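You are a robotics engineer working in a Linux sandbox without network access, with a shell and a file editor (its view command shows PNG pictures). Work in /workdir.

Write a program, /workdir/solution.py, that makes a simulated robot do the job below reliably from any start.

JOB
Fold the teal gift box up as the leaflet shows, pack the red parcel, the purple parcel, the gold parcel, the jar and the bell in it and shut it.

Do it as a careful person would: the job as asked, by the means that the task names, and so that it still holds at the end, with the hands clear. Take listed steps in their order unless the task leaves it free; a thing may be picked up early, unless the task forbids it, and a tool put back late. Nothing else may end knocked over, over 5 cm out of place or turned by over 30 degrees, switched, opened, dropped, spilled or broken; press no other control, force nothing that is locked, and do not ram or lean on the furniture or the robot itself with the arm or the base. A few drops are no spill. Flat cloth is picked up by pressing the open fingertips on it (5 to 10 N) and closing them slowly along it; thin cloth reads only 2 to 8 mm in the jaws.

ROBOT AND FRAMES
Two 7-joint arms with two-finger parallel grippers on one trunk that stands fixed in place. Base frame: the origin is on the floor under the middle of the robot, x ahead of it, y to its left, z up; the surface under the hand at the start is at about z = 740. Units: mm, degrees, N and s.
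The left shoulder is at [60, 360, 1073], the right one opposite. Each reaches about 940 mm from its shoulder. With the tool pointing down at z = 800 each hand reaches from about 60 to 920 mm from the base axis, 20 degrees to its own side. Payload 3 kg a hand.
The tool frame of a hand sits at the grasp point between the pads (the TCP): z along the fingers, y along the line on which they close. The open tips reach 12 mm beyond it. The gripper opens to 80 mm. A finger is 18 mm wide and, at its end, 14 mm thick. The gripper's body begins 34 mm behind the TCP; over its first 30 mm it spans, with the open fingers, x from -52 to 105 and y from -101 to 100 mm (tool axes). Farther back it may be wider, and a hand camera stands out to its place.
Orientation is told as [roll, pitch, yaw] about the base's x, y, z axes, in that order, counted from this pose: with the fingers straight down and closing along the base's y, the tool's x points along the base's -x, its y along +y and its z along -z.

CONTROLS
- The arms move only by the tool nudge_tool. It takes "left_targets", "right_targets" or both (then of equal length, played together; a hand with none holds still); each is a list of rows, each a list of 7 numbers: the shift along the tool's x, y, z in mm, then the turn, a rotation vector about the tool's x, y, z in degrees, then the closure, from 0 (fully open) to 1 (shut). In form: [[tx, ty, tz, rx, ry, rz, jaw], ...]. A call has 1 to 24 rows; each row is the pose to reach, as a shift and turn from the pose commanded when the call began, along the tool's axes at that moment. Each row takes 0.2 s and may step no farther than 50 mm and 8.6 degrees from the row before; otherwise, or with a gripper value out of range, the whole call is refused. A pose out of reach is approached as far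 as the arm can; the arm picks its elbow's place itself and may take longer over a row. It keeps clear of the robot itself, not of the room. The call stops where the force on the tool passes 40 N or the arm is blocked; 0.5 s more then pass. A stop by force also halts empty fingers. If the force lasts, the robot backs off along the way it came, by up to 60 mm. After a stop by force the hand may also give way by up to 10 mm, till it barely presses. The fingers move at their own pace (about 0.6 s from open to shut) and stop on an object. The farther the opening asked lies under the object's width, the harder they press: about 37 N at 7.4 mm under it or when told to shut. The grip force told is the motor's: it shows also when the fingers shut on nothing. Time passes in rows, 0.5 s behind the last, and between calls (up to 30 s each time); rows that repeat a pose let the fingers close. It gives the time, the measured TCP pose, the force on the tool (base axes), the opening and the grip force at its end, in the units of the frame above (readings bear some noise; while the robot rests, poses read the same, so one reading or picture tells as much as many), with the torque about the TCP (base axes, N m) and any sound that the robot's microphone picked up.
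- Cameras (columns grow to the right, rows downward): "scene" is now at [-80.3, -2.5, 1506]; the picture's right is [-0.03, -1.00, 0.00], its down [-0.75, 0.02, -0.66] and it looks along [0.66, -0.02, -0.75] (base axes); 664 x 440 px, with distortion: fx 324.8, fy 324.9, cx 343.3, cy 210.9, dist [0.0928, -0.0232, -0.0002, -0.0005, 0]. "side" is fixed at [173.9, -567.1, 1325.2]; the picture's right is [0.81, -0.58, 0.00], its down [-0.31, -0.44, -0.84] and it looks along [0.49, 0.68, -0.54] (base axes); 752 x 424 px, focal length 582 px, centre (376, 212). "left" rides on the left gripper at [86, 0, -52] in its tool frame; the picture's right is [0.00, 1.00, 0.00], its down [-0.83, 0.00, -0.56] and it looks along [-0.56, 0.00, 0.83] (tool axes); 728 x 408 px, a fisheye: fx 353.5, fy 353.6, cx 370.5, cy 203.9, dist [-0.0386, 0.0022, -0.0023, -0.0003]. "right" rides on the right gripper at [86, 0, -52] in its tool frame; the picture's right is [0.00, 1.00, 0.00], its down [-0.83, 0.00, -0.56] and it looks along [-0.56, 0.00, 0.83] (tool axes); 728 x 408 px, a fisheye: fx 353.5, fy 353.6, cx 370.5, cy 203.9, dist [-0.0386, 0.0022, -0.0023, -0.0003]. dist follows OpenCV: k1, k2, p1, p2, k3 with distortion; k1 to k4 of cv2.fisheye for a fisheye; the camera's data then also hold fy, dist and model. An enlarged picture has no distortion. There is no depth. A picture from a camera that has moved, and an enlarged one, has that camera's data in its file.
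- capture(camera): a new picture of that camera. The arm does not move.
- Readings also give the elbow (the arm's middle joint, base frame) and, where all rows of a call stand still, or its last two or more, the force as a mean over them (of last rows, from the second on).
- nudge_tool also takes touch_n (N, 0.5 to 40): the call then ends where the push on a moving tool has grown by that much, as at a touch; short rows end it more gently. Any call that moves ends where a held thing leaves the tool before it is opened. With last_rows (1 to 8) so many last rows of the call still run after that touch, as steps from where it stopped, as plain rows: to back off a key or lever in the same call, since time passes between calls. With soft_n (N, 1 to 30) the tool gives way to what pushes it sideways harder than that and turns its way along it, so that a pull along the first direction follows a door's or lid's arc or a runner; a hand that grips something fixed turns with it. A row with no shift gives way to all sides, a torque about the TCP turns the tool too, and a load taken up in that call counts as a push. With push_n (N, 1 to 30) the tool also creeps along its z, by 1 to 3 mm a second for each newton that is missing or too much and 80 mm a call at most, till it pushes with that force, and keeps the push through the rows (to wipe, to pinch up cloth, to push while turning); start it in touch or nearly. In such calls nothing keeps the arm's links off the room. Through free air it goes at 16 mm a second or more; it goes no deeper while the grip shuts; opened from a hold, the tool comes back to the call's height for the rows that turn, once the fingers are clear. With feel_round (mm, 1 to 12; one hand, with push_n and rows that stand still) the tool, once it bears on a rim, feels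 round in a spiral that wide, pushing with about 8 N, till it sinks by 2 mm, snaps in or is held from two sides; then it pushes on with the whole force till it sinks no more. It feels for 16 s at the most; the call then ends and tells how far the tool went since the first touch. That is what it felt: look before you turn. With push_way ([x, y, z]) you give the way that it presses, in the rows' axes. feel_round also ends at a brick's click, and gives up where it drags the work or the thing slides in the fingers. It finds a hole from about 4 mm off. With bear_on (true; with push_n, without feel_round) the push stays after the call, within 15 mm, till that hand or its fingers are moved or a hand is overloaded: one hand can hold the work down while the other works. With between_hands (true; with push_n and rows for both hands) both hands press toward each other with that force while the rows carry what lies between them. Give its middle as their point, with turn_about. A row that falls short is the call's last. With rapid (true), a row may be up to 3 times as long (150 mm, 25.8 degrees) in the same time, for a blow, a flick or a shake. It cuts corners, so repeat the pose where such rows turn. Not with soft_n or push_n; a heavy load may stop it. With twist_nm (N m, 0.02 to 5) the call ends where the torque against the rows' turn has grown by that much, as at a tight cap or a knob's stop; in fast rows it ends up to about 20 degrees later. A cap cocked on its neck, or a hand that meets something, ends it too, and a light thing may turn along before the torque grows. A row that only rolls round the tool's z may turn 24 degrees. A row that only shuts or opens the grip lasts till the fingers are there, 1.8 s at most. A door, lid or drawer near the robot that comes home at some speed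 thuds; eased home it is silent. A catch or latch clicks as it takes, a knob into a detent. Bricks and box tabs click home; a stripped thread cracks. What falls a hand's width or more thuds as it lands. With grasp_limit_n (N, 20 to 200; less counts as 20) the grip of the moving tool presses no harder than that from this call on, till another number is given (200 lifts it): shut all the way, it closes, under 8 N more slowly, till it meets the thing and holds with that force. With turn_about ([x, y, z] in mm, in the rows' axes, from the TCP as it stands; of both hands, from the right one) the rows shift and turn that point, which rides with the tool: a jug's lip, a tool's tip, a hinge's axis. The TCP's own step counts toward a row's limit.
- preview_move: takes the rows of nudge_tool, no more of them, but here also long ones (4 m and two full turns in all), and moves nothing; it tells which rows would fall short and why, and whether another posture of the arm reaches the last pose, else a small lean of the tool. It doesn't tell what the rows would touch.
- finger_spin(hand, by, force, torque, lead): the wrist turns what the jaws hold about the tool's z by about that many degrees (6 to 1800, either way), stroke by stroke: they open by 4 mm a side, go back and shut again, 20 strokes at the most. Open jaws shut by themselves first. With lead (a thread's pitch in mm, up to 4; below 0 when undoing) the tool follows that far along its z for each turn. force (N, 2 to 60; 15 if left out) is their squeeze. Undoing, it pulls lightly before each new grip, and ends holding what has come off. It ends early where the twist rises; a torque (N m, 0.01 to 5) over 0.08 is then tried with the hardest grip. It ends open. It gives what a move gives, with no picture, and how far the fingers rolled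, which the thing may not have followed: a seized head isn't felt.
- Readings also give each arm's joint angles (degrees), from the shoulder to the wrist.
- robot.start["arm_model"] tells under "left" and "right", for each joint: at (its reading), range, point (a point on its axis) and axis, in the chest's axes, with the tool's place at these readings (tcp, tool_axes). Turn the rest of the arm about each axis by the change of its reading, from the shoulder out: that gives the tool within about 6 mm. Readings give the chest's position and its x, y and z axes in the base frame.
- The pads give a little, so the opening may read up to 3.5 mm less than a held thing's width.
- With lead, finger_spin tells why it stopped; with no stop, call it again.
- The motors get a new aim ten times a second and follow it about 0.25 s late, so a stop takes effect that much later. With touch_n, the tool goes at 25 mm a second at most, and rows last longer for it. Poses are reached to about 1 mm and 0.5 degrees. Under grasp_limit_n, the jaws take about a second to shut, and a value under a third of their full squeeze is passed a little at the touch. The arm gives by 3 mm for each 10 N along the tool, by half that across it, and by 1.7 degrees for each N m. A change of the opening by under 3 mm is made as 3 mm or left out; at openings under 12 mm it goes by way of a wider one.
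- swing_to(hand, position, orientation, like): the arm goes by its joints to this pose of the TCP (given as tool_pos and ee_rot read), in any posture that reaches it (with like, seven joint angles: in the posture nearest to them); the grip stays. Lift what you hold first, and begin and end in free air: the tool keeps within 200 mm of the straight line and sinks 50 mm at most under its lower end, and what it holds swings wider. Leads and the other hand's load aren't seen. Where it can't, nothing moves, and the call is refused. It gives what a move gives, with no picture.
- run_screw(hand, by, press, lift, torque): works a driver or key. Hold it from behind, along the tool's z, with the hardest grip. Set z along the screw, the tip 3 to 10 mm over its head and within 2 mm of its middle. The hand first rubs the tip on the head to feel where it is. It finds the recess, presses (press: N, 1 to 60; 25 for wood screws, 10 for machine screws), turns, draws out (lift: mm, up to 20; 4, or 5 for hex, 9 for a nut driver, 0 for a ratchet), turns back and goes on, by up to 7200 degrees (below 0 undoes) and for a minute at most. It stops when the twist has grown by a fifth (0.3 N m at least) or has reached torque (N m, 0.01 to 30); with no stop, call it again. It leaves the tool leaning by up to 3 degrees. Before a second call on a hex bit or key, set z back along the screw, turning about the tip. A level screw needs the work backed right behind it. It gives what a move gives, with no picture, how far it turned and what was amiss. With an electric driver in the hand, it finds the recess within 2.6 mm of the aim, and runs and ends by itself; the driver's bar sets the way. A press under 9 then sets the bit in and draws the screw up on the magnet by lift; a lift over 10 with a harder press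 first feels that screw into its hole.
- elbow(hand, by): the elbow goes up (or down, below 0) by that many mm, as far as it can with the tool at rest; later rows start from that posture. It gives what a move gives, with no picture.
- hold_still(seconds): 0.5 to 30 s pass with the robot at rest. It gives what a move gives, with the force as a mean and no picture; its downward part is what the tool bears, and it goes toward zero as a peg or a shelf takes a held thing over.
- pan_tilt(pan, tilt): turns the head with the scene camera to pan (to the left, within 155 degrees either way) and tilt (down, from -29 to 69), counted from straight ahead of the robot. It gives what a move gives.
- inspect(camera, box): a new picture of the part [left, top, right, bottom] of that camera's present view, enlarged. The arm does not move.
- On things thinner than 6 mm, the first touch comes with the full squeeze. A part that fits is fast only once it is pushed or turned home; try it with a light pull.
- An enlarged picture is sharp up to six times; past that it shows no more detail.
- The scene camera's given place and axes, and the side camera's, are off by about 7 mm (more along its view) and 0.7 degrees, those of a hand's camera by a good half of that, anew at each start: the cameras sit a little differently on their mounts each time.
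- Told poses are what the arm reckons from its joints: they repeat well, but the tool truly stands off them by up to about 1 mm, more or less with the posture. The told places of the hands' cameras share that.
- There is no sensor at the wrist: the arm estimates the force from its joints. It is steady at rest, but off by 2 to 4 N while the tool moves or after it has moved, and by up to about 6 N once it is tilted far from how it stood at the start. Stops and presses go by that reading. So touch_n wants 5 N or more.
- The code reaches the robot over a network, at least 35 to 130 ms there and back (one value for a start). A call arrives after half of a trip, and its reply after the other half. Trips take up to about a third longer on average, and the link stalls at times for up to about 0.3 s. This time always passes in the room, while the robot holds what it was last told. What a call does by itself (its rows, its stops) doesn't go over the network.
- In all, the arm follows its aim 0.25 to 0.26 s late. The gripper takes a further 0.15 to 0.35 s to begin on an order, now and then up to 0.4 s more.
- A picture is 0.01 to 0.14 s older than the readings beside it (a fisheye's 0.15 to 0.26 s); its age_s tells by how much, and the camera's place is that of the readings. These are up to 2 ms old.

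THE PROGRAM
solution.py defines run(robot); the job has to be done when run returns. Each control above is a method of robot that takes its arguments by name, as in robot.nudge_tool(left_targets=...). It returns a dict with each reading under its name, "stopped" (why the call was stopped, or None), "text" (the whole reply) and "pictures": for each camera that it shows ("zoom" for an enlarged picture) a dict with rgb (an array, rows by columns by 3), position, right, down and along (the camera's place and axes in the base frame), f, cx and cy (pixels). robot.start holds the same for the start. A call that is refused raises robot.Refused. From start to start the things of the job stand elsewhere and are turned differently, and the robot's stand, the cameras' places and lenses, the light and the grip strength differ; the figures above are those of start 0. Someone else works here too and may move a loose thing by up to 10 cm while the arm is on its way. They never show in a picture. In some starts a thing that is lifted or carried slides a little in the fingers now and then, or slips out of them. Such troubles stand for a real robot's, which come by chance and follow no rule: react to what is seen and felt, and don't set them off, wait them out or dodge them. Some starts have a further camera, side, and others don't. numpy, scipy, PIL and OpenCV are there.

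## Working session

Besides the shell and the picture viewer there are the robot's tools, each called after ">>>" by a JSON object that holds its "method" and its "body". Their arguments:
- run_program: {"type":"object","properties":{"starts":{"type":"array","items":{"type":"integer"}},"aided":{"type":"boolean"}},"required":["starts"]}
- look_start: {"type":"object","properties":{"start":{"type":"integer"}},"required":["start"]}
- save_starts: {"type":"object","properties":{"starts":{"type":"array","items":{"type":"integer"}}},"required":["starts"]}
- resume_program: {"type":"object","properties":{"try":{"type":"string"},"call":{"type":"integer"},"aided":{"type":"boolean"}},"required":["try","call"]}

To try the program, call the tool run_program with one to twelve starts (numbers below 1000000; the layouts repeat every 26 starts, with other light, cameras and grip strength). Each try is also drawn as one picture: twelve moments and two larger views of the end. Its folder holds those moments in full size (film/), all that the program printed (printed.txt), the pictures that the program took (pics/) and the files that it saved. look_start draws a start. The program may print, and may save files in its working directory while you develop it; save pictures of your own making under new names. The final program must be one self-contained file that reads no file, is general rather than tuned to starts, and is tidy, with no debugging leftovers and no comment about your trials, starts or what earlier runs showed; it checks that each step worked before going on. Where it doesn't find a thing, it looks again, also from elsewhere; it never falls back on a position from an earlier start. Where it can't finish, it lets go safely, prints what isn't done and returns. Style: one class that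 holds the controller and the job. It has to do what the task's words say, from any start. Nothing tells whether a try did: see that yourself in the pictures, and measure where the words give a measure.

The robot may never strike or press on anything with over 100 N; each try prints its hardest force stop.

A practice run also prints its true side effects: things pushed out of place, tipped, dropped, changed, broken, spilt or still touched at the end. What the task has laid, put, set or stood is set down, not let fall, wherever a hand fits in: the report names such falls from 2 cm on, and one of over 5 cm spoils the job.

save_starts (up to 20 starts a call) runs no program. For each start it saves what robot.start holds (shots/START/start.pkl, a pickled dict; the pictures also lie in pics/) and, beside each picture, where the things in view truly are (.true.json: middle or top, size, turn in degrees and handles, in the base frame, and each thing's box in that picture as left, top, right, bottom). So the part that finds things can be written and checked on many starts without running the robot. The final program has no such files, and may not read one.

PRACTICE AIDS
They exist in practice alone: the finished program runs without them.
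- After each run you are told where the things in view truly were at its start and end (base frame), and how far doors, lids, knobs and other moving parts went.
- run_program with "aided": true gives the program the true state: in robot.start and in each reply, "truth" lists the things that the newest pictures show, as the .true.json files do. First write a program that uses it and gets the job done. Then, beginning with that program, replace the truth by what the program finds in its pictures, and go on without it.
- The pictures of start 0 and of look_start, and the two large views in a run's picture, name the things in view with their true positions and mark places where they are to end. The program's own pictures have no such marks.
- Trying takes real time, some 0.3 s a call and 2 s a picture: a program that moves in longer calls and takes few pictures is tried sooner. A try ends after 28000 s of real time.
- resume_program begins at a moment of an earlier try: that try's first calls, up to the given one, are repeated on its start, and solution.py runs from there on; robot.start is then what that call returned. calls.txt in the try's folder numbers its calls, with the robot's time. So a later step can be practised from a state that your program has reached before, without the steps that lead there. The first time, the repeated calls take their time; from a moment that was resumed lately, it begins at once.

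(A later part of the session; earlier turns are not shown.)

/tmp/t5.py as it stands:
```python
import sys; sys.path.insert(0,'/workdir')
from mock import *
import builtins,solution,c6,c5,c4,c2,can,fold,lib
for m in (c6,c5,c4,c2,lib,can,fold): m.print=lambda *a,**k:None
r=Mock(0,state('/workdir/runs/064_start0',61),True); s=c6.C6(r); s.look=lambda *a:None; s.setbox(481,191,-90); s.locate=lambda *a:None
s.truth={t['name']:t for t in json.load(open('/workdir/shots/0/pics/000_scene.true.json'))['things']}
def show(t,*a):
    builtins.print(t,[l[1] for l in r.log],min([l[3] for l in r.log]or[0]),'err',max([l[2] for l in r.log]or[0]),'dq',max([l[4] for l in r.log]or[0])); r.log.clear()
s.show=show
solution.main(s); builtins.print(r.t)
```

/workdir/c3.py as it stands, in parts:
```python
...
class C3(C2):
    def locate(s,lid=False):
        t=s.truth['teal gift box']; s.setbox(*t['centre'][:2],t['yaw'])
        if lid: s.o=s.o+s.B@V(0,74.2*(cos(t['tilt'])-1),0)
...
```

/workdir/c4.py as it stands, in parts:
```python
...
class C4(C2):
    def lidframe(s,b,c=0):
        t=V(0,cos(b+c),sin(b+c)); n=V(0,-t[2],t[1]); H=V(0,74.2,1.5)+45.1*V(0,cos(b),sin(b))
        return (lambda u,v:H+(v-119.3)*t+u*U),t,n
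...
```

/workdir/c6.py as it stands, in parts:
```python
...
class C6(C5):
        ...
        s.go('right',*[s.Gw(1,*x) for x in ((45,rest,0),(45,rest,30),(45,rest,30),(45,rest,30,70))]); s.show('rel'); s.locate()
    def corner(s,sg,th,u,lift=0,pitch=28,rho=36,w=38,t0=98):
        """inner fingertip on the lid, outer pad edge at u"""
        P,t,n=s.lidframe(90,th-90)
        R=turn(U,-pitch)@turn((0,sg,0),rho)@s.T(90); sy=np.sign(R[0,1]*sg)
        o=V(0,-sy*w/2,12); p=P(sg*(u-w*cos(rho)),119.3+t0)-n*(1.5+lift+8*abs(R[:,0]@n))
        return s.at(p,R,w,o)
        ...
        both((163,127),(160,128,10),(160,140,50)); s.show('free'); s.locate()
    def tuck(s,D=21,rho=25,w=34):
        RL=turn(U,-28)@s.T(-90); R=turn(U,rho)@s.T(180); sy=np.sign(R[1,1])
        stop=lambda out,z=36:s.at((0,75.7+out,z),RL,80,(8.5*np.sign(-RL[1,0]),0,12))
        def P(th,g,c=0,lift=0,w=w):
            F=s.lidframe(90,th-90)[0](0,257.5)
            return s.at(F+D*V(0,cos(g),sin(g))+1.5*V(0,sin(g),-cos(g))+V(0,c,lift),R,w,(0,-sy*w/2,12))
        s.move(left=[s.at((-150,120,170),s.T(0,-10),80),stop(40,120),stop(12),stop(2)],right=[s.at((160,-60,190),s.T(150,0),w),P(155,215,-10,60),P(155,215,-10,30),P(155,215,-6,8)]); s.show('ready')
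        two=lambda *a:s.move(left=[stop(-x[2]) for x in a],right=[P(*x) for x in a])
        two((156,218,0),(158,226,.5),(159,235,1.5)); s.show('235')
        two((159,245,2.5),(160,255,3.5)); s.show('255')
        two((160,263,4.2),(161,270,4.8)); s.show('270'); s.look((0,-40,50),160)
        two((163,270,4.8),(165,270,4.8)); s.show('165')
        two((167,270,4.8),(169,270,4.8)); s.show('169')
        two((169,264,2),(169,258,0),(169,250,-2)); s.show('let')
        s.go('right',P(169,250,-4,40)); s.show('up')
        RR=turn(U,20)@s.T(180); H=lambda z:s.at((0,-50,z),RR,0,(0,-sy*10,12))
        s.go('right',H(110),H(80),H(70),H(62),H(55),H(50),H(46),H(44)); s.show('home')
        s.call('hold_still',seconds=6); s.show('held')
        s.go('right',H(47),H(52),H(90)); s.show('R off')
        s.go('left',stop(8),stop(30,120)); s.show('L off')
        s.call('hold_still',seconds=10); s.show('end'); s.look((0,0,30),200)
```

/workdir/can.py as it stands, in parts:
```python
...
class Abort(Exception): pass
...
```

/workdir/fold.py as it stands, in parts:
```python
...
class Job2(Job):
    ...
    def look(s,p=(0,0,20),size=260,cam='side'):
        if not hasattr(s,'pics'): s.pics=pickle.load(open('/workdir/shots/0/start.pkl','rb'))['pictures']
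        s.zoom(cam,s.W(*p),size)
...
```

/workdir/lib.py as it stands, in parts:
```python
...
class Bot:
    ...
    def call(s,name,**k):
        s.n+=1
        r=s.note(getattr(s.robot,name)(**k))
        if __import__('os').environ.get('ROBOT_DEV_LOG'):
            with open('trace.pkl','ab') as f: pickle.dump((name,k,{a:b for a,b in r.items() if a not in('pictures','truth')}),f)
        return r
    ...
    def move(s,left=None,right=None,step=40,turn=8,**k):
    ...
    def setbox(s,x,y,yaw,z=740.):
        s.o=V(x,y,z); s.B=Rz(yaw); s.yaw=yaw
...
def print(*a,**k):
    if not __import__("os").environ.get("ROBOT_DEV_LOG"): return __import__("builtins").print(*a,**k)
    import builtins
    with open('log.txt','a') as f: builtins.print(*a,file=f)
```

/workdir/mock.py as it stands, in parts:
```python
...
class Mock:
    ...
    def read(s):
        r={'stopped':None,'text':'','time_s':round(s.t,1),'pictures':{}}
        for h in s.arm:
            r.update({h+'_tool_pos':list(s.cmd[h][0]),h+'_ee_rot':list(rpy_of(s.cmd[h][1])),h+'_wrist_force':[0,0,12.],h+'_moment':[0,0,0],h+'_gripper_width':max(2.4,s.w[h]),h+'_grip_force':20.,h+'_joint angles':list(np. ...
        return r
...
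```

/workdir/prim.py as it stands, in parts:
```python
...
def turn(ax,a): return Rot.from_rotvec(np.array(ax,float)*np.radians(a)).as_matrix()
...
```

```bash
cd /workdir && ./q 260 | sed 's/ j\[[^]]*\]//g'
```

```text
19:25:33
== 065_start0
#1 hold: r [100.2 -70.4 42.3] F[-0.2 2.7 -1.5] w9.2 || RFE=89.6 RS=89.0 WT=85.8 IW=94.7 FW=89.5 RBE=88.8 LLW=51.7 BW=39.5 LF=59.5 box[481, 192, 741] y-90.0 t0
#3 86: l [-17.4 48.5 183.7] F[-1.5 0. 0.8] w80.1 | r [100.4 -70.5 42.2] F[-0.9 1. -2.2] w9.2 || LF=54.0 L=5.8 box[524, 192, 741] y-89.0 t0
#4 108: l [-18.3 -0.9 174.5] F[-1.5 5.3 1. ] w80.1 | r [100.6 -71.2 42.1] F[ 1.1 -1.1 -1.5] w9.5 || L=14.8 RLW=49.4 box[522, 193, 742] y-89.0 t0
#5 open: l [-17.3 -1.8 173.7] F[-0.8 2.3 0.1] w80.1 | r [100.4 -70.4 42.5] F[-0.6 1.4 -2.8] w20.4 || L=12.6 WT=85.1 IW=94.0 box[516, 191, 741] y-87.0 t0
#6 off: r [260.4 0.1 170. ] F[ 1.2 0.1 -1.5] w38.4 || L=9.9 BW=90.5 LBE=90.0 box[511, 190, 741] y-86.0 t0
#7 125: l [-17.1 -34.5 158.2] F[-0.2 1.3 3.4] w80.1 || L=27.9 LS=89.0 box[510, 191, 741] y-86.0 t0
#8 corner: l [-19.5 -18.3 157.7] F[-0.7 -0.2 1.6] w80.1 | r [133.5 21.5 128.5] F[ 0.3 3.4 -0.3] w38.4 || L=22.7 RBE=90.1 box[497, 192, 741] y-91.0 t0
#9 L off: l [-220. 39.8 229.3] F[ 0.8 0. -0.2] w38.4 | r [133.2 21.4 128.6] F[-0.6 2.9 -0.7] w38.4 || L=18.8 BW=89.6 box[485, 192, 741] y-91.0 t0
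#10 corner: l [-132. 21.2 128.1] F[1.1 1.2 4.9] w38.4 | r [131.8 57.6 128.4] F[-0.3 1.4 -3. ] w38.4 || L=27.4 BW=90.6 box[479, 175, 741] y-90.0 t0
#12 124: l [-114.5 20.8 127.7] F[-1.3 -0.4 1. ] w38.4 | r [116.2 21.3 128.7] F[ 1.6 2.9 -4.1] w38.6 || L=18.6 BW=88.7 box[441, 188, 741] y-95.0 t0
#13 116: l [-107.3 17.5 125.8] F[-3.1 1.3 0.5] w38.6 | r [109. 18.2 126.7] F[ 0.8 3.2 -3.5] w38.6 || BW=89.4 box[430, 192, 741] y-91.0 t0
#14 114: l [-106.9 17.3 124.7] F[-7.3 1.7 0. ] w38.9 | r [108.5 17.7 125.3] F[ 5.2 3.2 -2.9] w38.9 || box[430, 192, 741] y-91.0 t0
#16 135: l [-107.2 7.8 117.6] F[-5.7 0.6 0.8] w38.9 | r [108.5 8. 118.1] F[ 5.5 1.9 -2.9] w38.9 || BW=90.4 box[419, 192, 741] y-91.0 t0
#17 140: l [-106.9 1.2 110.9] F[-6.5 1. 0.8] w38.9 | r [108.8 1.3 110.9] F[ 4.7 2.3 -2.2] w38.9 || box[409, 193, 742] y-91.0 t0
#18 146: l [-105.7 -5.7 101.4] F[-0.4 1.4 0.1] w38.4 | r [106.6 -5.9 102.3] F[-1.8 3.4 -3.7] w38.4 || box[298, 223, 87] y-95.0 t112 heard: thud, thud
#19 152: l [-105. -11.8 91.9] F[ 0.3 -0.4 1.2] w38.4 | r [106.5 -11.4 93.5] F[-0.9 2. -4.8] w38.4 || 
#20 159: l [-105.2 -16.6 81.7] F[ 0.9 -0.2 0.6] w38.4 | r [106.5 -17. 83.4] F[-1.8 2.8 -2. ] w38.4 || 
#21 166: l [-117.4 -20.6 71.5] F[-0.3 -1.2 0.8] w38.4 | r [118.3 -19.9 72.9] F[-2.8 1.7 -3. ] w38.4 || 
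#24 free: l [-131.9 0.1 127.4] F[-0.2 -1.2 -0.2] w38.4 | r [132.5 -0.4 128.9] F[-0.1 1.8 -3. ] w38.4 || 
#26 ready: l [ 0.6 90.9 42. ] F[ 0.1 -0.9 1.7] w79.5 | r [ 0.8 -64.5 120.5] F[ 1.6 -0.5 0.1] w34.4 || 
#27 235: l [ 0.6 87.9 42.2] F[-0.7 -0.8 1.7] w79.5 | r [ 1.4 -55.8 98.8] F[ 1.6 -0.8 0.9] w34.4 || 
#28 255: l [ 0.3 86.3 41.8] F[-1.5 -0.9 1.3] w79.5 | r [ 1.2 -48.2 92.1] F[ 1.5 -2.6 0.8] w34.4 || 
#29 270: l [ 0.4 84.6 42. ] F[-1.9 -1.4 2.5] w79.5 | r [ 1.5 -42.5 89.7] F[ 2.9 -2.3 0.4] w34.4 || 
#31 165: l [ 0.4 84.7 42. ] F[-1.8 -1.3 2.4] w79.5 | r [ 0.9 -45. 79.9] F[ 0.3 -1.7 1.9] w34.4 || 
#32 169: l [ 0.4 84.7 42. ] F[-1.9 -1.4 2.4] w79.5 | r [ 1.1 -47.8 70.7] F[0.7 0.5 1.2] w34.4 || 
#33 let: l [ 0. 91.6 42. ] F[-0.8 -1.1 1.1] w79.5 | r [ 1. -61.1 73.2] F[ 1.5 -0.9 -0.4] w34.4 || 
#34 up: l [-0.1 91.4 41.9] F[-1.1 -1. 1.2] w79.5 | r [ 1.5 -63.1 112.3] F[ 2.9 -0. -2.1] w34.4 || 
#35 home: l [ 0. 91.5 42. ] F[-0.4 0.7 0.5] w79.5 | r [ 1.4 -44.5 59.4] F[0.5 1.4 0.1] w0.0 || 
#36 held: l [ 0. 91.5 41.9] F[-0.4 0.5 0.3] w79.5 | r [ 1.4 -44.5 59.6] F[0.5 1.4 0.1] w0.0 || 
#37 R off: l [-0.2 91.5 41.9] F[-0.2 0.5 -0.2] w79.5 | r [ 1.8 -43.9 104.6] F[-1. 0.3 -0.5] w0.0 || 
#38 L off: l [ 1.4 119.4 124.9] F[-0.8 -0.5 0.7] w79.5 | r [ 1.5 -44. 104.6] F[-1.1 0.4 0. ] w0.0 || 
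#39 end: l [ 1.4 119.5 125. ] F[-0.8 -0.5 0.7] w79.5 | r [ 1.5 -44. 104.7] F[-1.1 0.4 0. ] w0.0 || 
```

```bash
cd /workdir && python3 - <<'EOF'
t=open('c6.py').read()
a=t.index("    def corner"); b=t.index("    def tuck")
t=t[:a]+'''    def corner(s,sg,th,u,lift=0,rho=38,w=60):
        """inner fingertip on the ridge, outer pad edge at u"""
        F=s.lidframe(90,th-90)[0](sg*(u-w*cos(rho)),257.5)
        R=turn(U,18+(min(th,148)-130)/2)@turn((0,sg,0),rho)@s.T(90); sy=np.sign(R[0,1]*sg)
        return s.at(F+V(0,-4,.5+lift),R,w,(0,-sy*w/2,12))
    def shut(s,b0=39,ul=-10,T0=129):
        RR=turn(U,30)@s.T(90); RL=s.T(0,-15); sy=np.sign(RL[1,1])
        stop=lambda out,z=30:s.at((ul+10,-75.5-out,z),RR,80,(8.5*np.sign(RR[1,0]),0,12))
        s.go('right',s.at((150,-130,150),s.T(130,0),80),stop(25,100),stop(15),stop(1)); s.show('stop',['right'])
        def push(th,out=0,b=90):
            b=min(th,b); P,t,n=s.lidframe(b,th-b)
            p=P(ul,259)-n*1.5+V(0,out,-9-max(0,th-50)/10) if th<90 else P(ul,243)-n*(1.5+out)
            return s.at(p,RL,80,(0,sy*40,12))
        s.go('left',up(push(b0,22),90),push(b0,22),push(b0,5),*[push(a) for a in np.linspace(b0,86,8)]); s.show('86')
        s.go('left',*[push(a) for a in np.linspace(92,T0+1,8)]); s.show('130')
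        s.go('right',stop(12),stop(45,50),s.at((170,-130,140),RR,60)); s.show('off')
        C=s.corner
        s.go('right',C(1,T0,175,30),C(1,T0,143,20),C(1,T0,142,4),C(1,T0,142,-1)); s.show('corner')
        s.go('left',push(T0,12),up(push(T0,15),50),s.at((-220,40,230),s.T(45,-10),60)); s.show('L off')
        s.go('left',C(-1,T0,175,30),C(-1,T0,143,20),C(-1,T0,142,4),C(-1,T0,142,-1)); s.show('corner'); s.call('capture',camera='scene')
        def both(*a,**k):
            s.move(left=[C(-1,*x) for x in a],right=[C(1,*x) for x in a],**k)
            if abs(s.loc(s.truth['teal gift box']['centre'])[1])>25: s.show('slid'); raise Abort()
        both((T0,135),(T0,129),(T0,124)); s.show('124')
        both((T0,119),(T0,116)); s.show('116')
        both((T0+1,114.5)); s.show('114'); s.look((0,20,70),200)
        for th in (135,140,144,149):
            both((th-2,114.5),(th,114.5)); s.show(f'{th}')
        both((150,119),(151,124),(155,130)); s.show('155')
        both((160,133),(164,133),(167,133)); s.show('167'); s.look((0,20,70),200)
        s.call('hold_still',seconds=3)
        both((163,133),(160,134,10),(160,145,50)); s.show('free'); s.locate()
'''+t[b:]
open('c6.py','w').write(t)
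EOF
sed -i "s/s.truth={t\['name'\]:t for t in json.load.*/&; s.truth['teal gift box']['centre']=[481,191,741]/" /tmp/t5.py; python3 /tmp/t5.py | head -18
```

```text
stop [135] (4, 'rj7') err 0 dq 20
86 [82] (34, 'lj4') err 0 dq 4
130 [-9] (18, 'lj4') err 0 dq 3
off [-1] (1, 'rj7') err 0 dq 7
corner [43] (0, 'rj6') err 0 dq 12
L off [42] (20, 'lj4') err 0 dq 5
corner [145] (19, 'lj4') err 0 dq 8
124 [109] (1, 'rj6') err 0 dq 1
116 [93] (2, 'rj6') err 0 dq 1
114 [90] (2, 'rj6') err 0 dq 2
135 [90] (0, 'rj6') err 0 dq 7
140 [90] (0, 'rj6') err 0 dq 8
144 [90] (0, 'rj6') err 1 dq 8
149 [90] (0, 'rj6') err 10 dq 13
155 [99] (0, 'rj6') err 27 dq 6
167 [127] (0, 'rj6') err 53 dq 3
free [127] (0, 'rj6') err 45 dq 5
ready [74, 53] (5, 'rj6') err 0 dq 8
```

```bash
cd /workdir && python3 - <<'EOF'
t=open('c6.py').read()
a=t.index("    def corner"); b=t.index("        s.go('left',up(push(b0,22),90)")
t=t[:a]+'''    def corner(s,sg,th,u,lift=0,rho=38,w=64):
        """outer pad edge on the wing at u, inner fingertip on the ridge"""
        P,t,n=s.lidframe(90,th-90)
        R=turn((0,sg,0),rho)@s.T(90); sy=np.sign(R[0,1]*sg)
        p=P(sg*u,224.3)+n*20+V(0,-9,lift)
        if th>150: p=P(sg*u,257.5)+V(0,8,lift+.5-w*sin(rho))
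        return s.at(p,R,w,(0,sy*w/2,12))
    def shut(s,b0=39,ul=-10,T0=129,pitch=22):
        RR=turn(U,pitch)@s.T(90); RL=lambda th:turn(U,-np.clip((th-60)/2,0,30))@s.T(0,-15); sy=np.sign(RL(0)[1,1])
        stop=lambda out,z=30:s.at((ul+10,-75.5-out,z),RR,80,(8.5*np.sign(RR[1,0]),0,12))
        s.go('right',s.at((150,-130,150),s.T(130,0),80),stop(25,100),stop(15),stop(1)); s.show('stop',['right'])
        def push(th,out=0,b=90):
            b=min(th,b); P,t,n=s.lidframe(b,th-b)
            p=P(ul,259)-n*1.5+V(0,out,-10) if th<70 else P(ul,245)-n*(1.5+out)
            return s.at(p,RL(th),80,(0,sy*40,12))
'''+t[b:]
t=t.replace("s.go('right',stop(12),stop(45,50),s.at((170,-130,140),RR,60))","s.go('right',stop(12),stop(35,45),s.at((190,-110,120),s.T(100),64))")
open('c6.py','w').write(t)
EOF
sed -i "s/'dq',max(\[l\[4\] for l in r.log\]or\[0\]))/'dq',max([l[4] for l in r.log]or[0]),*[np.degrees(r.q[h][[2,4,5,6]]).astype(int) for h in r.q])/" /tmp/t5.py; python3 /tmp/t5.py | head -18
```

```text
stop [155] (17, 'rj7') err 0 dq 20 [ 10  14  56 -99] [  0 -45  27 100]
86 [80] (44, 'lj4') err 0 dq 4 [ 18  19  52 -87] [  0 -45  27 100]
130 [14] (39, 'lj4') err 0 dq 3 [ 18  21  65 -85] [  0 -45  27 100]
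off [24] (16, 'rj7') err 0 dq 12 [ 18  21  65 -85] [23 -9 27 46]
corner [42] (31, 'rj4') err 0 dq 13 [ 18  21  65 -85] [ 52  50   7 -10]
L off [43] (28, 'lj4') err 0 dq 6 [  8  15  36 -64] [ 52  50   7 -10]
corner [142] (24, 'lj4') err 0 dq 5 [  8  55  47 -50] [ 52  50   7 -10]
124 [106] (24, 'lj4') err 0 dq 1 [  9  57  46 -49] [50 48  7 -7]
116 [90] (24, 'lj4') err 0 dq 1 [ 10  57  46 -48] [49 48  7 -6]
114 [87] (24, 'lj4') err 0 dq 0 [ 10  58  45 -48] [49 48  7 -6]
135 [87] (23, 'lj4') err 0 dq 1 [ 10  59  45 -50] [50 48  5 -7]
140 [87] (22, 'lj4') err 0 dq 1 [ 10  60  44 -51] [50 49  3 -8]
144 [87] (22, 'lj4') err 0 dq 1 [ 10  61  43 -53] [51 49  2 -9]
149 [87] (22, 'lj4') err 0 dq 1 [ 10  62  42 -54] [ 51  49   0 -10]
155 [96] (22, 'lj4') err 0 dq 2 [  9  63  41 -58] [ 55  50  -2 -14]
167 [124] (21, 'lj4') err 0 dq 3 [  9  67  39 -64] [ 56  49  -8 -17]
free [124] (19, 'lj4') err 0 dq 5 [  7  57  46 -53] [ 59  52   1 -12]
ready [74, 54] (21, 'lj4') err 0 dq 6 [  21   -7   63 -159] [ 18 -54  38  10]
```

>>> {"method": "resume_program", "body": {"try": "064_start0", "call": 152, "aided": true}}

```text
start 0: the program ran to its end; ended at 411 s after 10 calls; force stops 0; side effects: wish box lid is still touched; wish box right dust is still touched; wish box left dust is still touched; picture: runs/066_start0/film.png
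truly, at the start (base frame, mm): teal gift box middle [568.0, 123.0, 741.0], turned 4.0 degrees; red parcel middle [501.0, -100.0, 757.0], turned 152.0 degrees; teal gift box inside top [568.0, 125.0, 743.0], turned 4.0 degrees; purple parcel middle [614.0, -102.0, 757.0], turned -93.0 degrees; gold parcel middle [708.0, -207.0, 757.0], turned -125.0 degrees; jar middle [551.0, -200.0, 756.0], turned 7.0 degrees; bell middle [725.0, -69.0, 757.0], turned 180.0 degrees; teal gift box right back ear middle [705.0, 229.0, 741.0], turned to 0.0 degrees (shut 90.0, open 0.0); red saddle middle [598.0, -345.0, 760.0], turned -5.0 degrees; teal gift box back wall middle [561.0, 220.0, 741.0], turned to -0.0 degrees (shut 90.0, open 0.0); teal gift box right lid wing middle [688.0, 323.0, 741.0], turned to 0.0 degrees (shut 90.0, open 0.0); teal gift box lid middle [555.0, 311.0, 741.0], turned to 0.0 degrees (shut 90.0, open 0.0); teal gift box right side middle [712.0, 133.0, 741.0], turned to 0.0 degrees (shut 90.0, open 0.0); wooden elephant middle [714.0, -452.0, 791.0], turned -86.0 degrees; red wheel with axle middle [598.0, -470.0, 768.0], turned -69.0 degrees; yellow seat middle [503.0, -345.0, 751.0], turned 3.0 degrees
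truly, at the end (base frame, mm): teal gift box middle [449.0, 190.0, 741.0], turned -90.0 degrees; red parcel middle [456.0, 268.0, 760.0], turned 180.0 degrees; teal gift box inside top [451.0, 190.0, 743.0], turned -90.0 degrees; purple parcel middle [456.0, 218.0, 760.0], turned 180.0 degrees; gold parcel middle [455.0, 118.0, 760.0], turned -180.0 degrees; jar middle [431.0, 168.0, 759.0], turned 8.0 degrees; bell middle [480.0, 169.0, 760.0], turned 180.0 degrees; teal gift box left lid wing middle [463.0, 318.0, 828.0], turned to 52.1 degrees (shut 90.0, open 0.0); teal gift box right lid wing middle [462.0, 63.0, 828.0], turned to 51.8 degrees (shut 90.0, open 0.0); teal gift box lid middle [474.0, 190.0, 835.0], turned to 44.6 degrees (shut 90.0, open 0.0); teal gift box lid flap middle [412.0, 191.0, 897.0], turned to 0.4 degrees (shut 90.0, open 0.0); teal gift box left side middle [450.0, 312.0, 764.0], turned to 89.0 degrees (shut 90.0, open 0.0); teal gift box right side middle [449.0, 69.0, 764.0], turned to 89.0 degrees (shut 90.0, open 0.0); teal gift box left back ear middle [520.0, 287.0, 764.0], turned to 90.1 degrees (shut 90.0, open 0.0); teal gift box right back ear middle [520.0, 94.0, 764.0], turned to 90.1 degrees (shut 90.0, open 0.0); teal gift box right front ear middle [378.0, 97.0, 764.0], turned to 89.6 degrees (shut 90.0, open 0.0)
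truly, parts that move: teal gift box right back ear turns from 90 (shut) to 0 (open) degrees: 0 at the start, 0 to 90.1 on the way, 90.1 at the end; teal gift box back wall turns from 90 (shut) to 0 (open) degrees: -0 at the start, -0 to 90.6 on the way, 90.6 at the end; teal gift box right lid wing turns from 90 (shut) to 0 (open) degrees: 0 at the start, 0 to 60.9 on the way, 51.8 at the end; teal gift box lid turns from 90 (shut) to 0 (open) degrees: 0 at the start, 0 to 44.6 on the way, 44.6 at the end; teal gift box right side turns from 90 (shut) to 0 (open) degrees: 0 at the start, 0 to 89 on the way, 89 at the end; teal gift box left lid wing turns from 90 (shut) to 0 (open) degrees: 51.7 at the start, 51.6 to 60.6 on the way, 52.1 at the end; teal gift box lid flap turns from 90 (shut) to 0 (open) degrees: 59.5 at the start, -6.3 to 59.5 on the way, 0.4 at the end; teal gift box wall top turns from 90 (shut) to 0 (open) degrees: 85.8 at the start, 85.8 to 85.8 on the way, 85.8 at the end
```

```bash
cd /workdir && ./q 260 | sed 's/ j\[[^]]*\]//g'
```

```text
19:31:13
== 066_start0
#1 stop: r [ 0.7 -89.2 38.5] F[0. 1.6 0. ] w79.8 || WT=85.8 FW=89.4 IW=93.3 RS=89.0 LS=89.0 LLW=51.7 BW=39.7 RBE=88.8 LBE=89.0 box[481, 192, 741] y-90.0 t0
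#2 86: l [-13.3 53.3 197.5] F[-0.2 2. 14.9] w80.1 | r [ 0.4 -90.2 38.9] F[ 0.8 -3.6 1.4] w79.8 || LF=2.8 L=7.9 RLW=51.5 box[479, 191, 741] y-90.0 t0
#3 130: l [-13.6 -33.8 173.7] F[0.9 1.1 0.8] w80.1 | r [ 0.6 -89.5 38.5] F[ 1.1 -1.7 0.5] w79.8 || LF=-6.3 L=39.6 BW=90.6 box[480, 191, 741] y-90.0 t0
#4 off: l [-14. -33.7 173.8] F[0. 1.5 1.2] w80.1 | r [ 191.2 -110.5 120.2] F[-1.1 0. -2.1] w63.8 || box[479, 191, 741] y-90.0 t0
#5 corner: l [-12.9 -34.8 173.7] F[-1. -0.1 1.6] w80.1 | r [124.4 -16.2 144.9] F[-0.1 2.3 -0.8] w64.1 || LF=0.4 L=42.2 RBE=90.1 box[479, 192, 741] y-90.0 t0
#6 L off: l [-218.7 40.1 228.7] F[-0.1 0.9 -1.1] w59.9 | r [124.8 -16.4 144.7] F[-0.4 2.2 -1.4] w63.8 || box[479, 192, 741] y-90.0 t0
#7 corner: l [-122.6 -16.1 142.8] F[-0.8 1.6 0.7] w64.1 | r [124.9 -16.6 144.6] F[-0.3 2.4 -0.1] w63.8 || LBE=90.1 box[479, 192, 741] y-90.0 t0
#9 124: l [-105.2 -15.8 143.6] F[-3.1 1.9 1.2] w64.1 | r [107.4 -16.4 145.4] F[ 3. 3.5 -1.7] w64.1 || LLW=60.6 RLW=60.9 L=43.9 box[464, 190, 741] y-90.0 t0
#10 slid: l [-97.8 -16.6 144.4] F[-4.4 0.4 2.5] w64.1 | r [ 99.9 -16.4 145.5] F[ 5.2 2.3 -2.2] w64.4 || LLW=52.1 RLW=51.9 box[449, 190, 741] y-90.0 t0
```

```bash
cd /workdir && python3 - <<'EOF'
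t=open('c6.py').read()
a=t.index("    def corner"); b=t.index("    def tuck")
t=t[:a]+'''    def corner(s,sg,th,a,out=0,lift=0,dl=25,e=8,t0=98):
        """wing's free edge on the outer pad, inner fingertip on the lid"""
        P,t,n=s.lidframe(90,th-90); deep=34.5*sin(a)-1.5*cos(a); k=e*cos(dl)+9*sin(dl)
        rho=np.degrees(np.arctan2(k,80)+np.arcsin((deep+1.5)/np.hypot(k,80)))
        R=turn(t,-sg*rho)@turn(U,th-180+dl)@s.T(90); sy=np.sign(R[0,1]*sg)
        p=P(sg*(116.4+34.5*cos(a)+1.5*sin(a)+out),119.3+t0)+n*(deep-lift)
        return s.at(p,R,80,(0,sy*40,12-e))
    def shut(s,b0=39,ul=-30,T0=129,pitch=22):
        RR=turn(U,pitch)@s.T(90); RL=turn(U,-35)@s.T(0,-15); sy=np.sign(RL[1,1])
        stop=lambda out,z=30:s.at((ul+10,-75.5-out,z),RR,80,(8.5*np.sign(RR[1,0]),0,12))
        s.go('right',s.at((150,-130,150),s.T(130,0),80),stop(25,100),stop(15),stop(1)); s.show('stop',['right'])
        def push(th,out=0,b=90):
            b=min(th,b); P,t,n=s.lidframe(b,th-b)
            return s.at(P(ul,246)-n*(1.5+out+max(0,12*sin(55-th))),RL,80,(0,sy*40,12))
        s.go('left',up(push(b0,20),90),push(b0,20),push(b0,5),*[push(a) for a in np.linspace(b0,86,8)]); s.show('86')
        s.go('left',*[push(a) for a in np.linspace(92,T0+1,8)]); s.show('130')
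        s.go('right',stop(12),stop(35,45),s.at((190,-110,120),s.T(100),80)); s.show('off')
        C=s.corner
        s.go('right',C(1,T0,52,45,45),C(1,T0,52,10,25),C(1,T0,52,6,5),C(1,T0,52,6,0)); s.show('corner')
        s.go('left',push(T0,12),up(push(T0,15),40),s.at((-220,60,220),s.T(45,-10),80)); s.show('L off')
        s.go('left',C(-1,T0,52,45,45),C(-1,T0,52,10,25),C(-1,T0,52,6,5),C(-1,T0,52,6,0)); s.show('corner'); s.call('capture',camera='scene')
        def both(*a,**k):
            s.move(left=[C(-1,*x) for x in a],right=[C(1,*x) for x in a],**k)
            if abs(s.loc(s.truth['teal gift box']['centre'])[1])>25: s.show('slid'); raise Abort()
        both((T0,52,0),(T0,58,-1),(T0,66,-1.5)); s.show('66')
        both((T0,74,-2),(T0,82,-2)); s.show('82')
        both((T0+1,89,-2)); s.show('89'); s.look((0,20,70),200)
        for th in (135,140,144,149):
            both((th-2,89,-2),(th,89,-2)); s.show(f'{th}')
        both((149,89,3),(150,89,9),(154,89,12)); s.show('155')
        both((160,89,12),(164,89,12),(167,89,12)); s.show('167'); s.look((0,20,70),200)
        s.call('hold_still',seconds=3)
        both((163,89,12),(160,89,14,10),(160,89,30,60)); s.show('free'); s.locate()
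'''+t[b:]
open('c6.py','w').write(t)
EOF
python3 /tmp/t5.py | head -18; python3 - <<'EOF'
import sys; sys.path.insert(0,'/workdir')
from mock import *
import c6
s=c6.C6(Mock(0,None,True)); s.setbox(0,0,0,0)
for sg in (1,-1):
  for a in (52,89):
    p,R,_=s.corner(sg,130,a); P,t,n=s.lidframe(90,40); H=P(0,119.3)
    print(R[:,2].round(2).tolist(),[np.array([q[0],(q-H)@t,(q-H)@n]) for q in (p+R@V(x,y,12) for y in (40,-40) for x in (9,-9))])
EOF
```

```text
stop [143] (18, 'rj7') err 0 dq 20 [ 10  14  56 -99] [  1 -43  29  98]
86 [118] (48, 'lj2') err 0 dq 10 [ 14  15  81 -82] [  1 -43  29  98]
130 [21] (42, 'lj4') err 0 dq 4 [ 15  19  72 -85] [  1 -43  29  98]
off [31] (17, 'rj7') err 0 dq 12 [ 15  19  72 -85] [23 -9 27 46]
corner [49] (36, 'rj4') err 0 dq 9 [ 15  19  72 -85] [30 25 42 34]
L off [48] (31, 'lj4') err 0 dq 6 [  6  14  35 -63] [30 25 42 34]
corner [77] (33, 'lj4') err 0 dq 6 [ 9 26 58 -2] [30 25 42 34]
66 [62] (39, 'lj4') err 0 dq 2 [10 31 57 -3] [31 29 39 34]
82 [52] (38, 'lj4') err 0 dq 2 [10 34 56 -3] [32 31 36 34]
89 [46] (37, 'lj4') err 0 dq 2 [11 35 54 -4] [33 31 35 33]
135 [46] (33, 'lj4') err 0 dq 4 [12 39 49 -9] [33 31 28 31]
140 [46] (30, 'lj4') err 0 dq 4 [ 13  44  43 -16] [34 32 21 29]
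144 [46] (27, 'lj4') err 0 dq 3 [ 14  49  38 -21] [34 32 15 27]
149 [46] (25, 'lj4') err 0 dq 5 [ 16  57  33 -30] [35 32  7 25]
155 [55] (24, 'lj4') err 0 dq 9 [ 16  65  30 -41] [38 33  0 21]
167 [74] (12, 'rj6') err 0 dq 15 [ 20  96  24 -76] [ 39  30 -20  16]
free [74] (18, 'rj6') err 0 dq 12 [ 17  64  32 -42] [39 34 -1 19]
ready [74, 52] (24, 'lj4') err 0 dq 5 [  26  -11   63 -156] [ 13 -51  36   9]
[-0.43, -0.34, -0.84] [array([ 63. , 102.8,  -1.5]), array([66.6, 86.5, -8.2]), array([133.6, 102.8,  36. ]), array([137.2,  86.5,  29.3])]
[-0.51, -0.3, -0.8] [array([ 46.2, 102.8,  -1.5]), array([50.5, 86.5, -7.8]), array([112.3, 102.8,  43.6]), array([116.6,  86.5,  37.3])]
[0.43, -0.34, -0.84] [array([-133.6,  102.8,   36. ]), array([-137.2,   86.5,   29.3]), array([-63. , 102.8,  -1.5]), array([-66.6,  86.5,  -8.2])]
[0.51, -0.3, -0.8] [array([-112.3,  102.8,   43.6]), array([-116.6,   86.5,   37.3]), array([-46.2, 102.8,  -1.5]), array([-50.5,  86.5,  -7.8])]
```

```bash
cd /workdir && sed -i 's/P,t,n=s.lidframe(90,th-90); deep=34.5/dl=min(dl,170-th); P,t,n=s.lidframe(90,th-90); deep=34.5/' c6.py && python3 /tmp/t5.py | sed -n 13,18p
```

```text
144 [46] (27, 'lj4') err 0 dq 3 [ 14  49  38 -21] [34 32 15 27]
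149 [46] (27, 'lj4') err 0 dq 3 [ 14  51  38 -26] [36 32 12 23]
155 [57] (27, 'lj4') err 0 dq 3 [ 14  51  39 -31] [39 33 11 18]
167 [73] (28, 'lj4') err 0 dq 4 [ 14  50  38 -40] [40 30 11 11]
free [74] (28, 'lj4') err 0 dq 4 [ 11  44  47 -29] [42 32 19 16]
ready [74, 52] (31, 'lj4') err 0 dq 6 [  25  -10   63 -156] [ 22 -57  40  12]
```

>>> {"method": "resume_program", "body": {"try": "064_start0", "call": 152, "aided": true}}

```text
start 0: the program ran to its end; ended at 411 s after 9 calls; force stops 0; side effects: wish box flap is still touched; picture: runs/067_start0/film.png
truly, at the start (base frame, mm): teal gift box middle [568.0, 123.0, 741.0], turned 4.0 degrees; red parcel middle [501.0, -100.0, 757.0], turned 152.0 degrees; teal gift box inside top [568.0, 125.0, 743.0], turned 4.0 degrees; purple parcel middle [614.0, -102.0, 757.0], turned -93.0 degrees; gold parcel middle [708.0, -207.0, 757.0], turned -125.0 degrees; jar middle [551.0, -200.0, 756.0], turned 7.0 degrees; bell middle [725.0, -69.0, 757.0], turned 180.0 degrees; teal gift box right back ear middle [705.0, 229.0, 741.0], turned to 0.0 degrees (shut 90.0, open 0.0); red saddle middle [598.0, -345.0, 760.0], turned -5.0 degrees; teal gift box back wall middle [561.0, 220.0, 741.0], turned to -0.0 degrees (shut 90.0, open 0.0); teal gift box right lid wing middle [688.0, 323.0, 741.0], turned to 0.0 degrees (shut 90.0, open 0.0); teal gift box lid middle [555.0, 311.0, 741.0], turned to 0.0 degrees (shut 90.0, open 0.0); teal gift box right side middle [712.0, 133.0, 741.0], turned to 0.0 degrees (shut 90.0, open 0.0); wooden elephant middle [714.0, -452.0, 791.0], turned -86.0 degrees; red wheel with axle middle [598.0, -470.0, 768.0], turned -69.0 degrees; yellow seat middle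 [503.0, -345.0, 751.0], turned 3.0 degrees
truly, at the end (base frame, mm): teal gift box middle [435.0, 133.0, 741.0], turned -32.0 degrees; red parcel middle [372.0, 186.0, 760.0], turned -123.0 degrees; teal gift box inside top [436.0, 134.0, 743.0], turned -32.0 degrees; purple parcel middle [414.0, 159.0, 760.0], turned -123.0 degrees; gold parcel middle [500.0, 104.0, 760.0], turned -122.0 degrees; jar middle [445.0, 110.0, 759.0], turned 65.0 degrees; bell middle [470.0, 152.0, 760.0], turned -122.0 degrees; teal gift box lid flap middle [528.0, 282.0, 888.0], turned to 91.9 degrees (shut 90.0, open 0.0); teal gift box lid middle [516.0, 262.0, 822.0], turned to 23.4 degrees (shut 90.0, open 0.0); teal gift box left lid wing middle [402.0, 321.0, 832.0], turned to 51.5 degrees (shut 90.0, open 0.0); teal gift box right side middle [539.0, 68.0, 764.0], turned to 89.0 degrees (shut 90.0, open 0.0); teal gift box wall top middle [398.0, 72.0, 787.0], turned to 85.8 degrees (shut 90.0, open 0.0); teal gift box right back ear middle [555.0, 142.0, 764.0], turned to 88.8 degrees (shut 90.0, open 0.0); teal gift box inner wall middle [400.0, 75.0, 765.0], turned to 93.3 degrees (shut 90.0, open 0.0); teal gift box back wall middle [485.0, 212.0, 753.0], turned to 31.6 degrees (shut 90.0, open 0.0); teal gift box front wall middle [396.0, 69.0, 764.0], turned to 89.4 degrees (shut 90.0, open 0.0)
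truly, parts that move: teal gift box right back ear turns from 90 (shut) to 0 (open) degrees: 0 at the start, 0 to 89 on the way, 88.8 at the end; teal gift box back wall turns from 90 (shut) to 0 (open) degrees: -0 at the start, -0 to 90.6 on the way, 31.6 at the end; teal gift box right lid wing turns from 90 (shut) to 0 (open) degrees: 0 at the start, 0 to 51.6 on the way, 50 at the end; teal gift box lid turns from 90 (shut) to 0 (open) degrees: 0 at the start, 0 to 40 on the way, 23.4 at the end; teal gift box right side turns from 90 (shut) to 0 (open) degrees: 0 at the start, 0 to 89 on the way, 89 at the end; teal gift box left lid wing turns from 90 (shut) to 0 (open) degrees: 51.7 at the start, 51.5 to 51.7 on the way, 51.5 at the end; teal gift box lid flap turns from 90 (shut) to 0 (open) degrees: 59.5 at the start, 52.6 to 94.5 on the way, 91.9 at the end; teal gift box wall top turns from 90 (shut) to 0 (open) degrees: 85.8 at the start, 85.8 to 85.8 on the way, 85.8 at the end
```

```bash
cd /workdir && ./q 260 | sed 's/ j\[[^]]*\]//g'
```

```text
19:35:08
== 067_start0
#1 stop: r [-18.7 -88.9 38.7] F[ 0.4 0.1 -1. ] w79.8 || WT=85.8 FW=89.4 IW=93.3 LS=89.0 RS=89.0 LBE=89.0 LLW=51.7 BW=39.7 LF=59.5 box[481, 192, 741] y-90.0 t0
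#2 86: l [-32.5 61.6 204.1] F[-1. 0.8 0. ] w80.1 | r [-19.1 -88.8 38.6] F[ 1.1 -0.4 -1.3] w79.8 || L=5.8 BW=81.9 box[481, 191, 741] y-90.0 t0
#3 130: l [-32.7 -32. 176.5] F[-1.4 2.9 2.9] w80.1 | r [-19. -89.1 38.7] F[ 1.3 -0.5 -0.4] w79.8 || L=40.0 BW=90.6 box[481, 192, 741] y-90.0 t0
#4 off: l [-32.5 -31.6 176. ] F[-0.3 1.9 3.7] w80.1 | r [ 190.9 -109.9 119.7] F[-0.9 1.3 -1.9] w79.8 || RLW=51.5 box[479, 192, 741] y-89.0 t0
#5 corner: l [-32.4 -31.9 176.1] F[-2.5 -0.1 2.4] w80.1 | r [112. 8.7 121.9] F[-0.8 2.9 -2. ] w79.8 || LF=52.6 L=34.4 RLW=50.0 box[457, 224, 741] y-47.0 t0
#6 L off: l [-219.5 60.1 219. ] F[-0.5 0.6 0.8] w80.1 | r [111.9 8.7 122. ] F[-1.5 0.9 -2.7] w79.8 || LF=56.1 L=18.3 RBE=89.0 box[457, 224, 741] y-47.0 t0
#7 corner: l [-110.2 9. 121.1] F[-2. 1.8 4.4] w80.1 | r [112.2 8.4 122.1] F[-0.6 1.5 -3.1] w79.8 || LF=94.5 L=24.6 BW=32.1 box[438, 147, 741] y-33.0 t0
#9 slid: l [-98.1 6.7 119.8] F[-4.6 0.8 4.5] w80.1 | r [ 98.8 6.4 120.1] F[-0.4 1.2 -2.7] w79.8 || LF=91.9 L=23.4 box[435, 133, 741] y-32.0 t0
```

```bash
cd /workdir && sed -i "s/s.at((190,-110,120),s.T(100),80)); s.show('off')/s.at((230,-110,110),s.T(100),80),s.at((240,40,170),s.T(90),80)); s.show('off')/; s/s.at((-220,60,220),s.T(45,-10),80)); s.show('L off')/s.at((-200,70,230),s.T(60,0),80)); s.show('L off')/" c6.py && python3 /tmp/t5.py | sed -n 4,8p
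```

```text
off [31] (17, 'rj7') err 0 dq 12 [ 15  19  72 -85] [18 -7 40 39]
corner [49] (51, 'rj4') err 0 dq 8 [ 15  19  72 -85] [29 26 42 34]
L off [48] (37, 'lj4') err 0 dq 6 [  8   0  44 -33] [29 26 42 34]
corner [77] (38, 'lj4') err 0 dq 4 [ 9 26 57 -2] [29 26 42 34]
66 [62] (39, 'lj4') err 0 dq 2 [10 31 57 -3] [31 29 39 33]
```

>>> {"method": "resume_program", "body": {"try": "064_start0", "call": 152, "aided": true}}

```text
start 0: the program ran to its end; ended at 420 s after 18 calls; force stops 1, the hardest at 40 N; side effects: none; picture: runs/068_start0/film.png
truly, at the start (base frame, mm): teal gift box middle [568.0, 123.0, 741.0], turned 4.0 degrees; red parcel middle [501.0, -100.0, 757.0], turned 152.0 degrees; teal gift box inside top [568.0, 125.0, 743.0], turned 4.0 degrees; purple parcel middle [614.0, -102.0, 757.0], turned -93.0 degrees; gold parcel middle [708.0, -207.0, 757.0], turned -125.0 degrees; jar middle [551.0, -200.0, 756.0], turned 7.0 degrees; bell middle [725.0, -69.0, 757.0], turned 180.0 degrees; teal gift box right back ear middle [705.0, 229.0, 741.0], turned to 0.0 degrees (shut 90.0, open 0.0); red saddle middle [598.0, -345.0, 760.0], turned -5.0 degrees; teal gift box back wall middle [561.0, 220.0, 741.0], turned to -0.0 degrees (shut 90.0, open 0.0); teal gift box right lid wing middle [688.0, 323.0, 741.0], turned to 0.0 degrees (shut 90.0, open 0.0); teal gift box lid middle [555.0, 311.0, 741.0], turned to 0.0 degrees (shut 90.0, open 0.0); teal gift box right side middle [712.0, 133.0, 741.0], turned to 0.0 degrees (shut 90.0, open 0.0); wooden elephant middle [714.0, -452.0, 791.0], turned -86.0 degrees; red wheel with axle middle [598.0, -470.0, 768.0], turned -69.0 degrees; yellow seat middle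 [503.0, -345.0, 751.0], turned 3.0 degrees
truly, at the end (base frame, mm): teal gift box middle [473.0, 195.0, 741.0], turned -91.0 degrees; red parcel middle [481.0, 273.0, 760.0], turned 179.0 degrees; purple parcel middle [480.0, 223.0, 760.0], turned 179.0 degrees; gold parcel middle [478.0, 123.0, 760.0], turned 180.0 degrees; jar middle [452.0, 173.0, 759.0], turned 7.0 degrees; bell middle [504.0, 173.0, 760.0], turned 179.0 degrees; teal gift box right lid wing middle [471.0, 77.0, 788.0], turned to 87.0 degrees (shut 90.0, open 0.0); teal gift box left lid wing middle [474.0, 313.0, 788.0], turned to 87.6 degrees (shut 90.0, open 0.0); teal gift box right side middle [472.0, 73.0, 764.0], turned to 89.0 degrees (shut 90.0, open 0.0); teal gift box left side middle [474.0, 316.0, 764.0], turned to 90.0 degrees (shut 90.0, open 0.0); teal gift box right front ear middle [401.0, 102.0, 765.0], turned to 89.6 degrees (shut 90.0, open 0.0); teal gift box right back ear middle [543.0, 98.0, 764.0], turned to 90.0 degrees (shut 90.0, open 0.0); teal gift box left back ear middle [545.0, 290.0, 764.0], turned to 90.2 degrees (shut 90.0, open 0.0); teal gift box lid middle [480.0, 195.0, 803.0], turned to 75.2 degrees (shut 90.0, open 0.0); teal gift box lid flap middle [400.0, 196.0, 807.0], turned to 59.3 degrees (shut 90.0, open 0.0); teal gift box wall top middle [402.0, 196.0, 787.0], turned to 85.7 degrees (shut 90.0, open 0.0)
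truly, parts that move: teal gift box right back ear turns from 90 (shut) to 0 (open) degrees: 0 at the start, 0 to 90.1 on the way, 90 at the end; teal gift box back wall turns from 90 (shut) to 0 (open) degrees: -0 at the start, -0 to 90.6 on the way, 90.5 at the end; teal gift box right lid wing turns from 90 (shut) to 0 (open) degrees: 0 at the start, 0 to 93.3 on the way, 87 at the end; teal gift box lid turns from 90 (shut) to 0 (open) degrees: 0 at the start, 0 to 75.2 on the way, 75.2 at the end; teal gift box right side turns from 90 (shut) to 0 (open) degrees: 0 at the start, 0 to 89 on the way, 89 at the end; teal gift box left lid wing turns from 90 (shut) to 0 (open) degrees: 51.7 at the start, 51.6 to 93.9 on the way, 87.6 at the end; teal gift box lid flap turns from 90 (shut) to 0 (open) degrees: 59.5 at the start, 59.3 to 59.5 on the way, 59.3 at the end; teal gift box wall top turns from 90 (shut) to 0 (open) degrees: 85.8 at the start, 85.7 to 85.8 on the way, 85.7 at the end
```

```bash
cd /workdir && ./q 260 | sed 's/ j\[[^]]*\]//g'
```

```text
19:37:19
== 068_start0
#1 stop: r [-19.5 -89.2 39.3] F[ 0.1 1.3 -0.7] w79.8 || WT=85.8 FW=89.4 IW=93.3 LS=89.0 RS=89.0 LBE=89.0 LLW=51.7 BW=39.7 LF=59.5 box[481, 192, 741] y-90.0 t0
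#2 86: l [-32.5 61.7 204.1] F[-1.1 0.3 0.6] w80.1 | r [-19.4 -88.5 38.9] F[0.7 0.3 0.2] w79.8 || L=5.8 BW=81.8 box[481, 192, 741] y-90.0 t0
#3 130: l [-32.7 -31.3 176.7] F[-0.6 1.3 4.1] w79.8 | r [-19.5 -88.9 38.9] F[ 1.1 -0.3 0.6] w79.8 || L=39.8 BW=90.6 box[481, 192, 741] y-90.0 t0
#4 off: l [-32.8 -31.4 176.7] F[-0.8 1.9 3.7] w80.1 | r [240.7 40.3 170.8] F[ 1.3 -0. -2.8] w79.8 || L=39.0 RLW=51.5 box[479, 192, 741] y-89.0 t0
#5 corner: l [-32.7 -31.7 176.7] F[-0.9 2.2 2.9] w80.1 | r [111.4 8. 122.1] F[-1.4 2.5 -2.2] w79.8 || RBE=90.1 box[478, 192, 741] y-89.0 t0
#6 L off: l [-199.3 70.5 229.8] F[-0. -0.2 0.7] w80.1 | r [111.6 8.2 122.2] F[ 0. 2.8 -0.7] w79.8 || L=36.8 box[477, 192, 741] y-89.0 t0
#7 corner: l [-110.2 8.7 120.9] F[-0.9 1. 1.4] w80.1 | r [111.6 8.2 122.1] F[-0.3 3.2 -1.9] w79.8 || LBE=90.0 L=35.8 box[476, 191, 741] y-90.0 t0
#9 66: l [-100.3 7.1 118.8] F[-9.1 -1.2 -2. ] w80.1 | r [102.9 7.6 119.9] F[ 6.9 2.7 -0.2] w80.1 || LLW=66.7 RLW=67.7 box[476, 190, 742] y-90.0 t0
#10 82: l [-91.6 5.5 117.5] F[-5. 0.3 0. ] w80.1 | r [ 93.1 5.9 118.5] F[ 7.2 1.6 -2.9] w80.1 || LLW=84.7 RLW=83.8 box[477, 191, 742] y-90.0 t0
#11 89: l [-88.5 4. 116.6] F[-9.7 0.1 -1.3] w80.1 | r [ 90.2 4.5 117.2] F[11. 0.2 -0.9] w80.1 || LLW=89.4 RLW=89.1 L=37.0 box[477, 191, 742] y-90.0 t0
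#13 135: l [-87.9 -1.8 110. ] F[-9.7 2.4 -0.2] w80.1 | r [ 89.5 -1.7 110.7] F[ 6.4 3.4 -2.2] w80.1 || LLW=90.2 RLW=90.0 L=42.4 box[477, 191, 742] y-90.0 t0
#14 140: l [-87.6 -7.5 103.2] F[-6.8 2. -1.3] w80.1 | r [ 89. -7. 104.] F[ 8.3 2.1 -1.5] w80.1 || LLW=91.0 RLW=90.7 L=47.7 box[477, 191, 742] y-90.0 t0
#15 144: l [-87.3 -11.7 97.7] F[-7.1 0.7 0.6] w80.1 | r [ 88.8 -11.3 98.2] F[ 5.2 0.9 -2.1] w80.1 || L=51.9 box[477, 191, 742] y-90.0 t0
#16 149: l [-85.9 -14.9 89.9] F[-4.8 0.4 0.3] w80.1 | r [ 87.5 -15.7 90.6] F[1.9 2.1 0.4] w80.1 || LLW=93.9 RLW=93.3 L=56.8 box[476, 191, 741] y-90.0 t0
#17 155: l [-98.5 -18.8 81.4] F[-0.5 3.6 2.8] w80.1 | r [100.2 -19. 82.8] F[-1.9 2. -2.7] w79.8 || RLW=86.7 LLW=86.7 L=61.6 box[473, 196, 741] y-91.0 t0
 stopped: stopped in row 3 (left hand): the force on the tool passed its limit at 40 N (the readings are from after the stop)
#18 ABORT: l [-100.7 -20.3 76.2] F[-0.8 1.6 0.2] w77.0 | r [ 99.6 -20.2 70.2] F[-2.4 1.9 -3.3] w79.8 || LLW=87.6 LS=90.0 L=75.2 box[473, 195, 741] y-91.0 t0
```

```bash
cd /workdir && sed -i "s/both((149,89,3),(150,89,9),(154,89,12))/both((148,89,4),(148,89,13),(150,89,24))/; s/both((160,89,12),(164,89,12),(167,89,12))/both((156,89,24),(162,89,24),(167,89,24))/; s/both((163,89,12),(160,89,14,10),(160,89,30,60))/both((163,89,24),(160,89,24,10),(160,89,40,60))/" c6.py && grep -n "89,24" c6.py | wc -l
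```

```text
3
```

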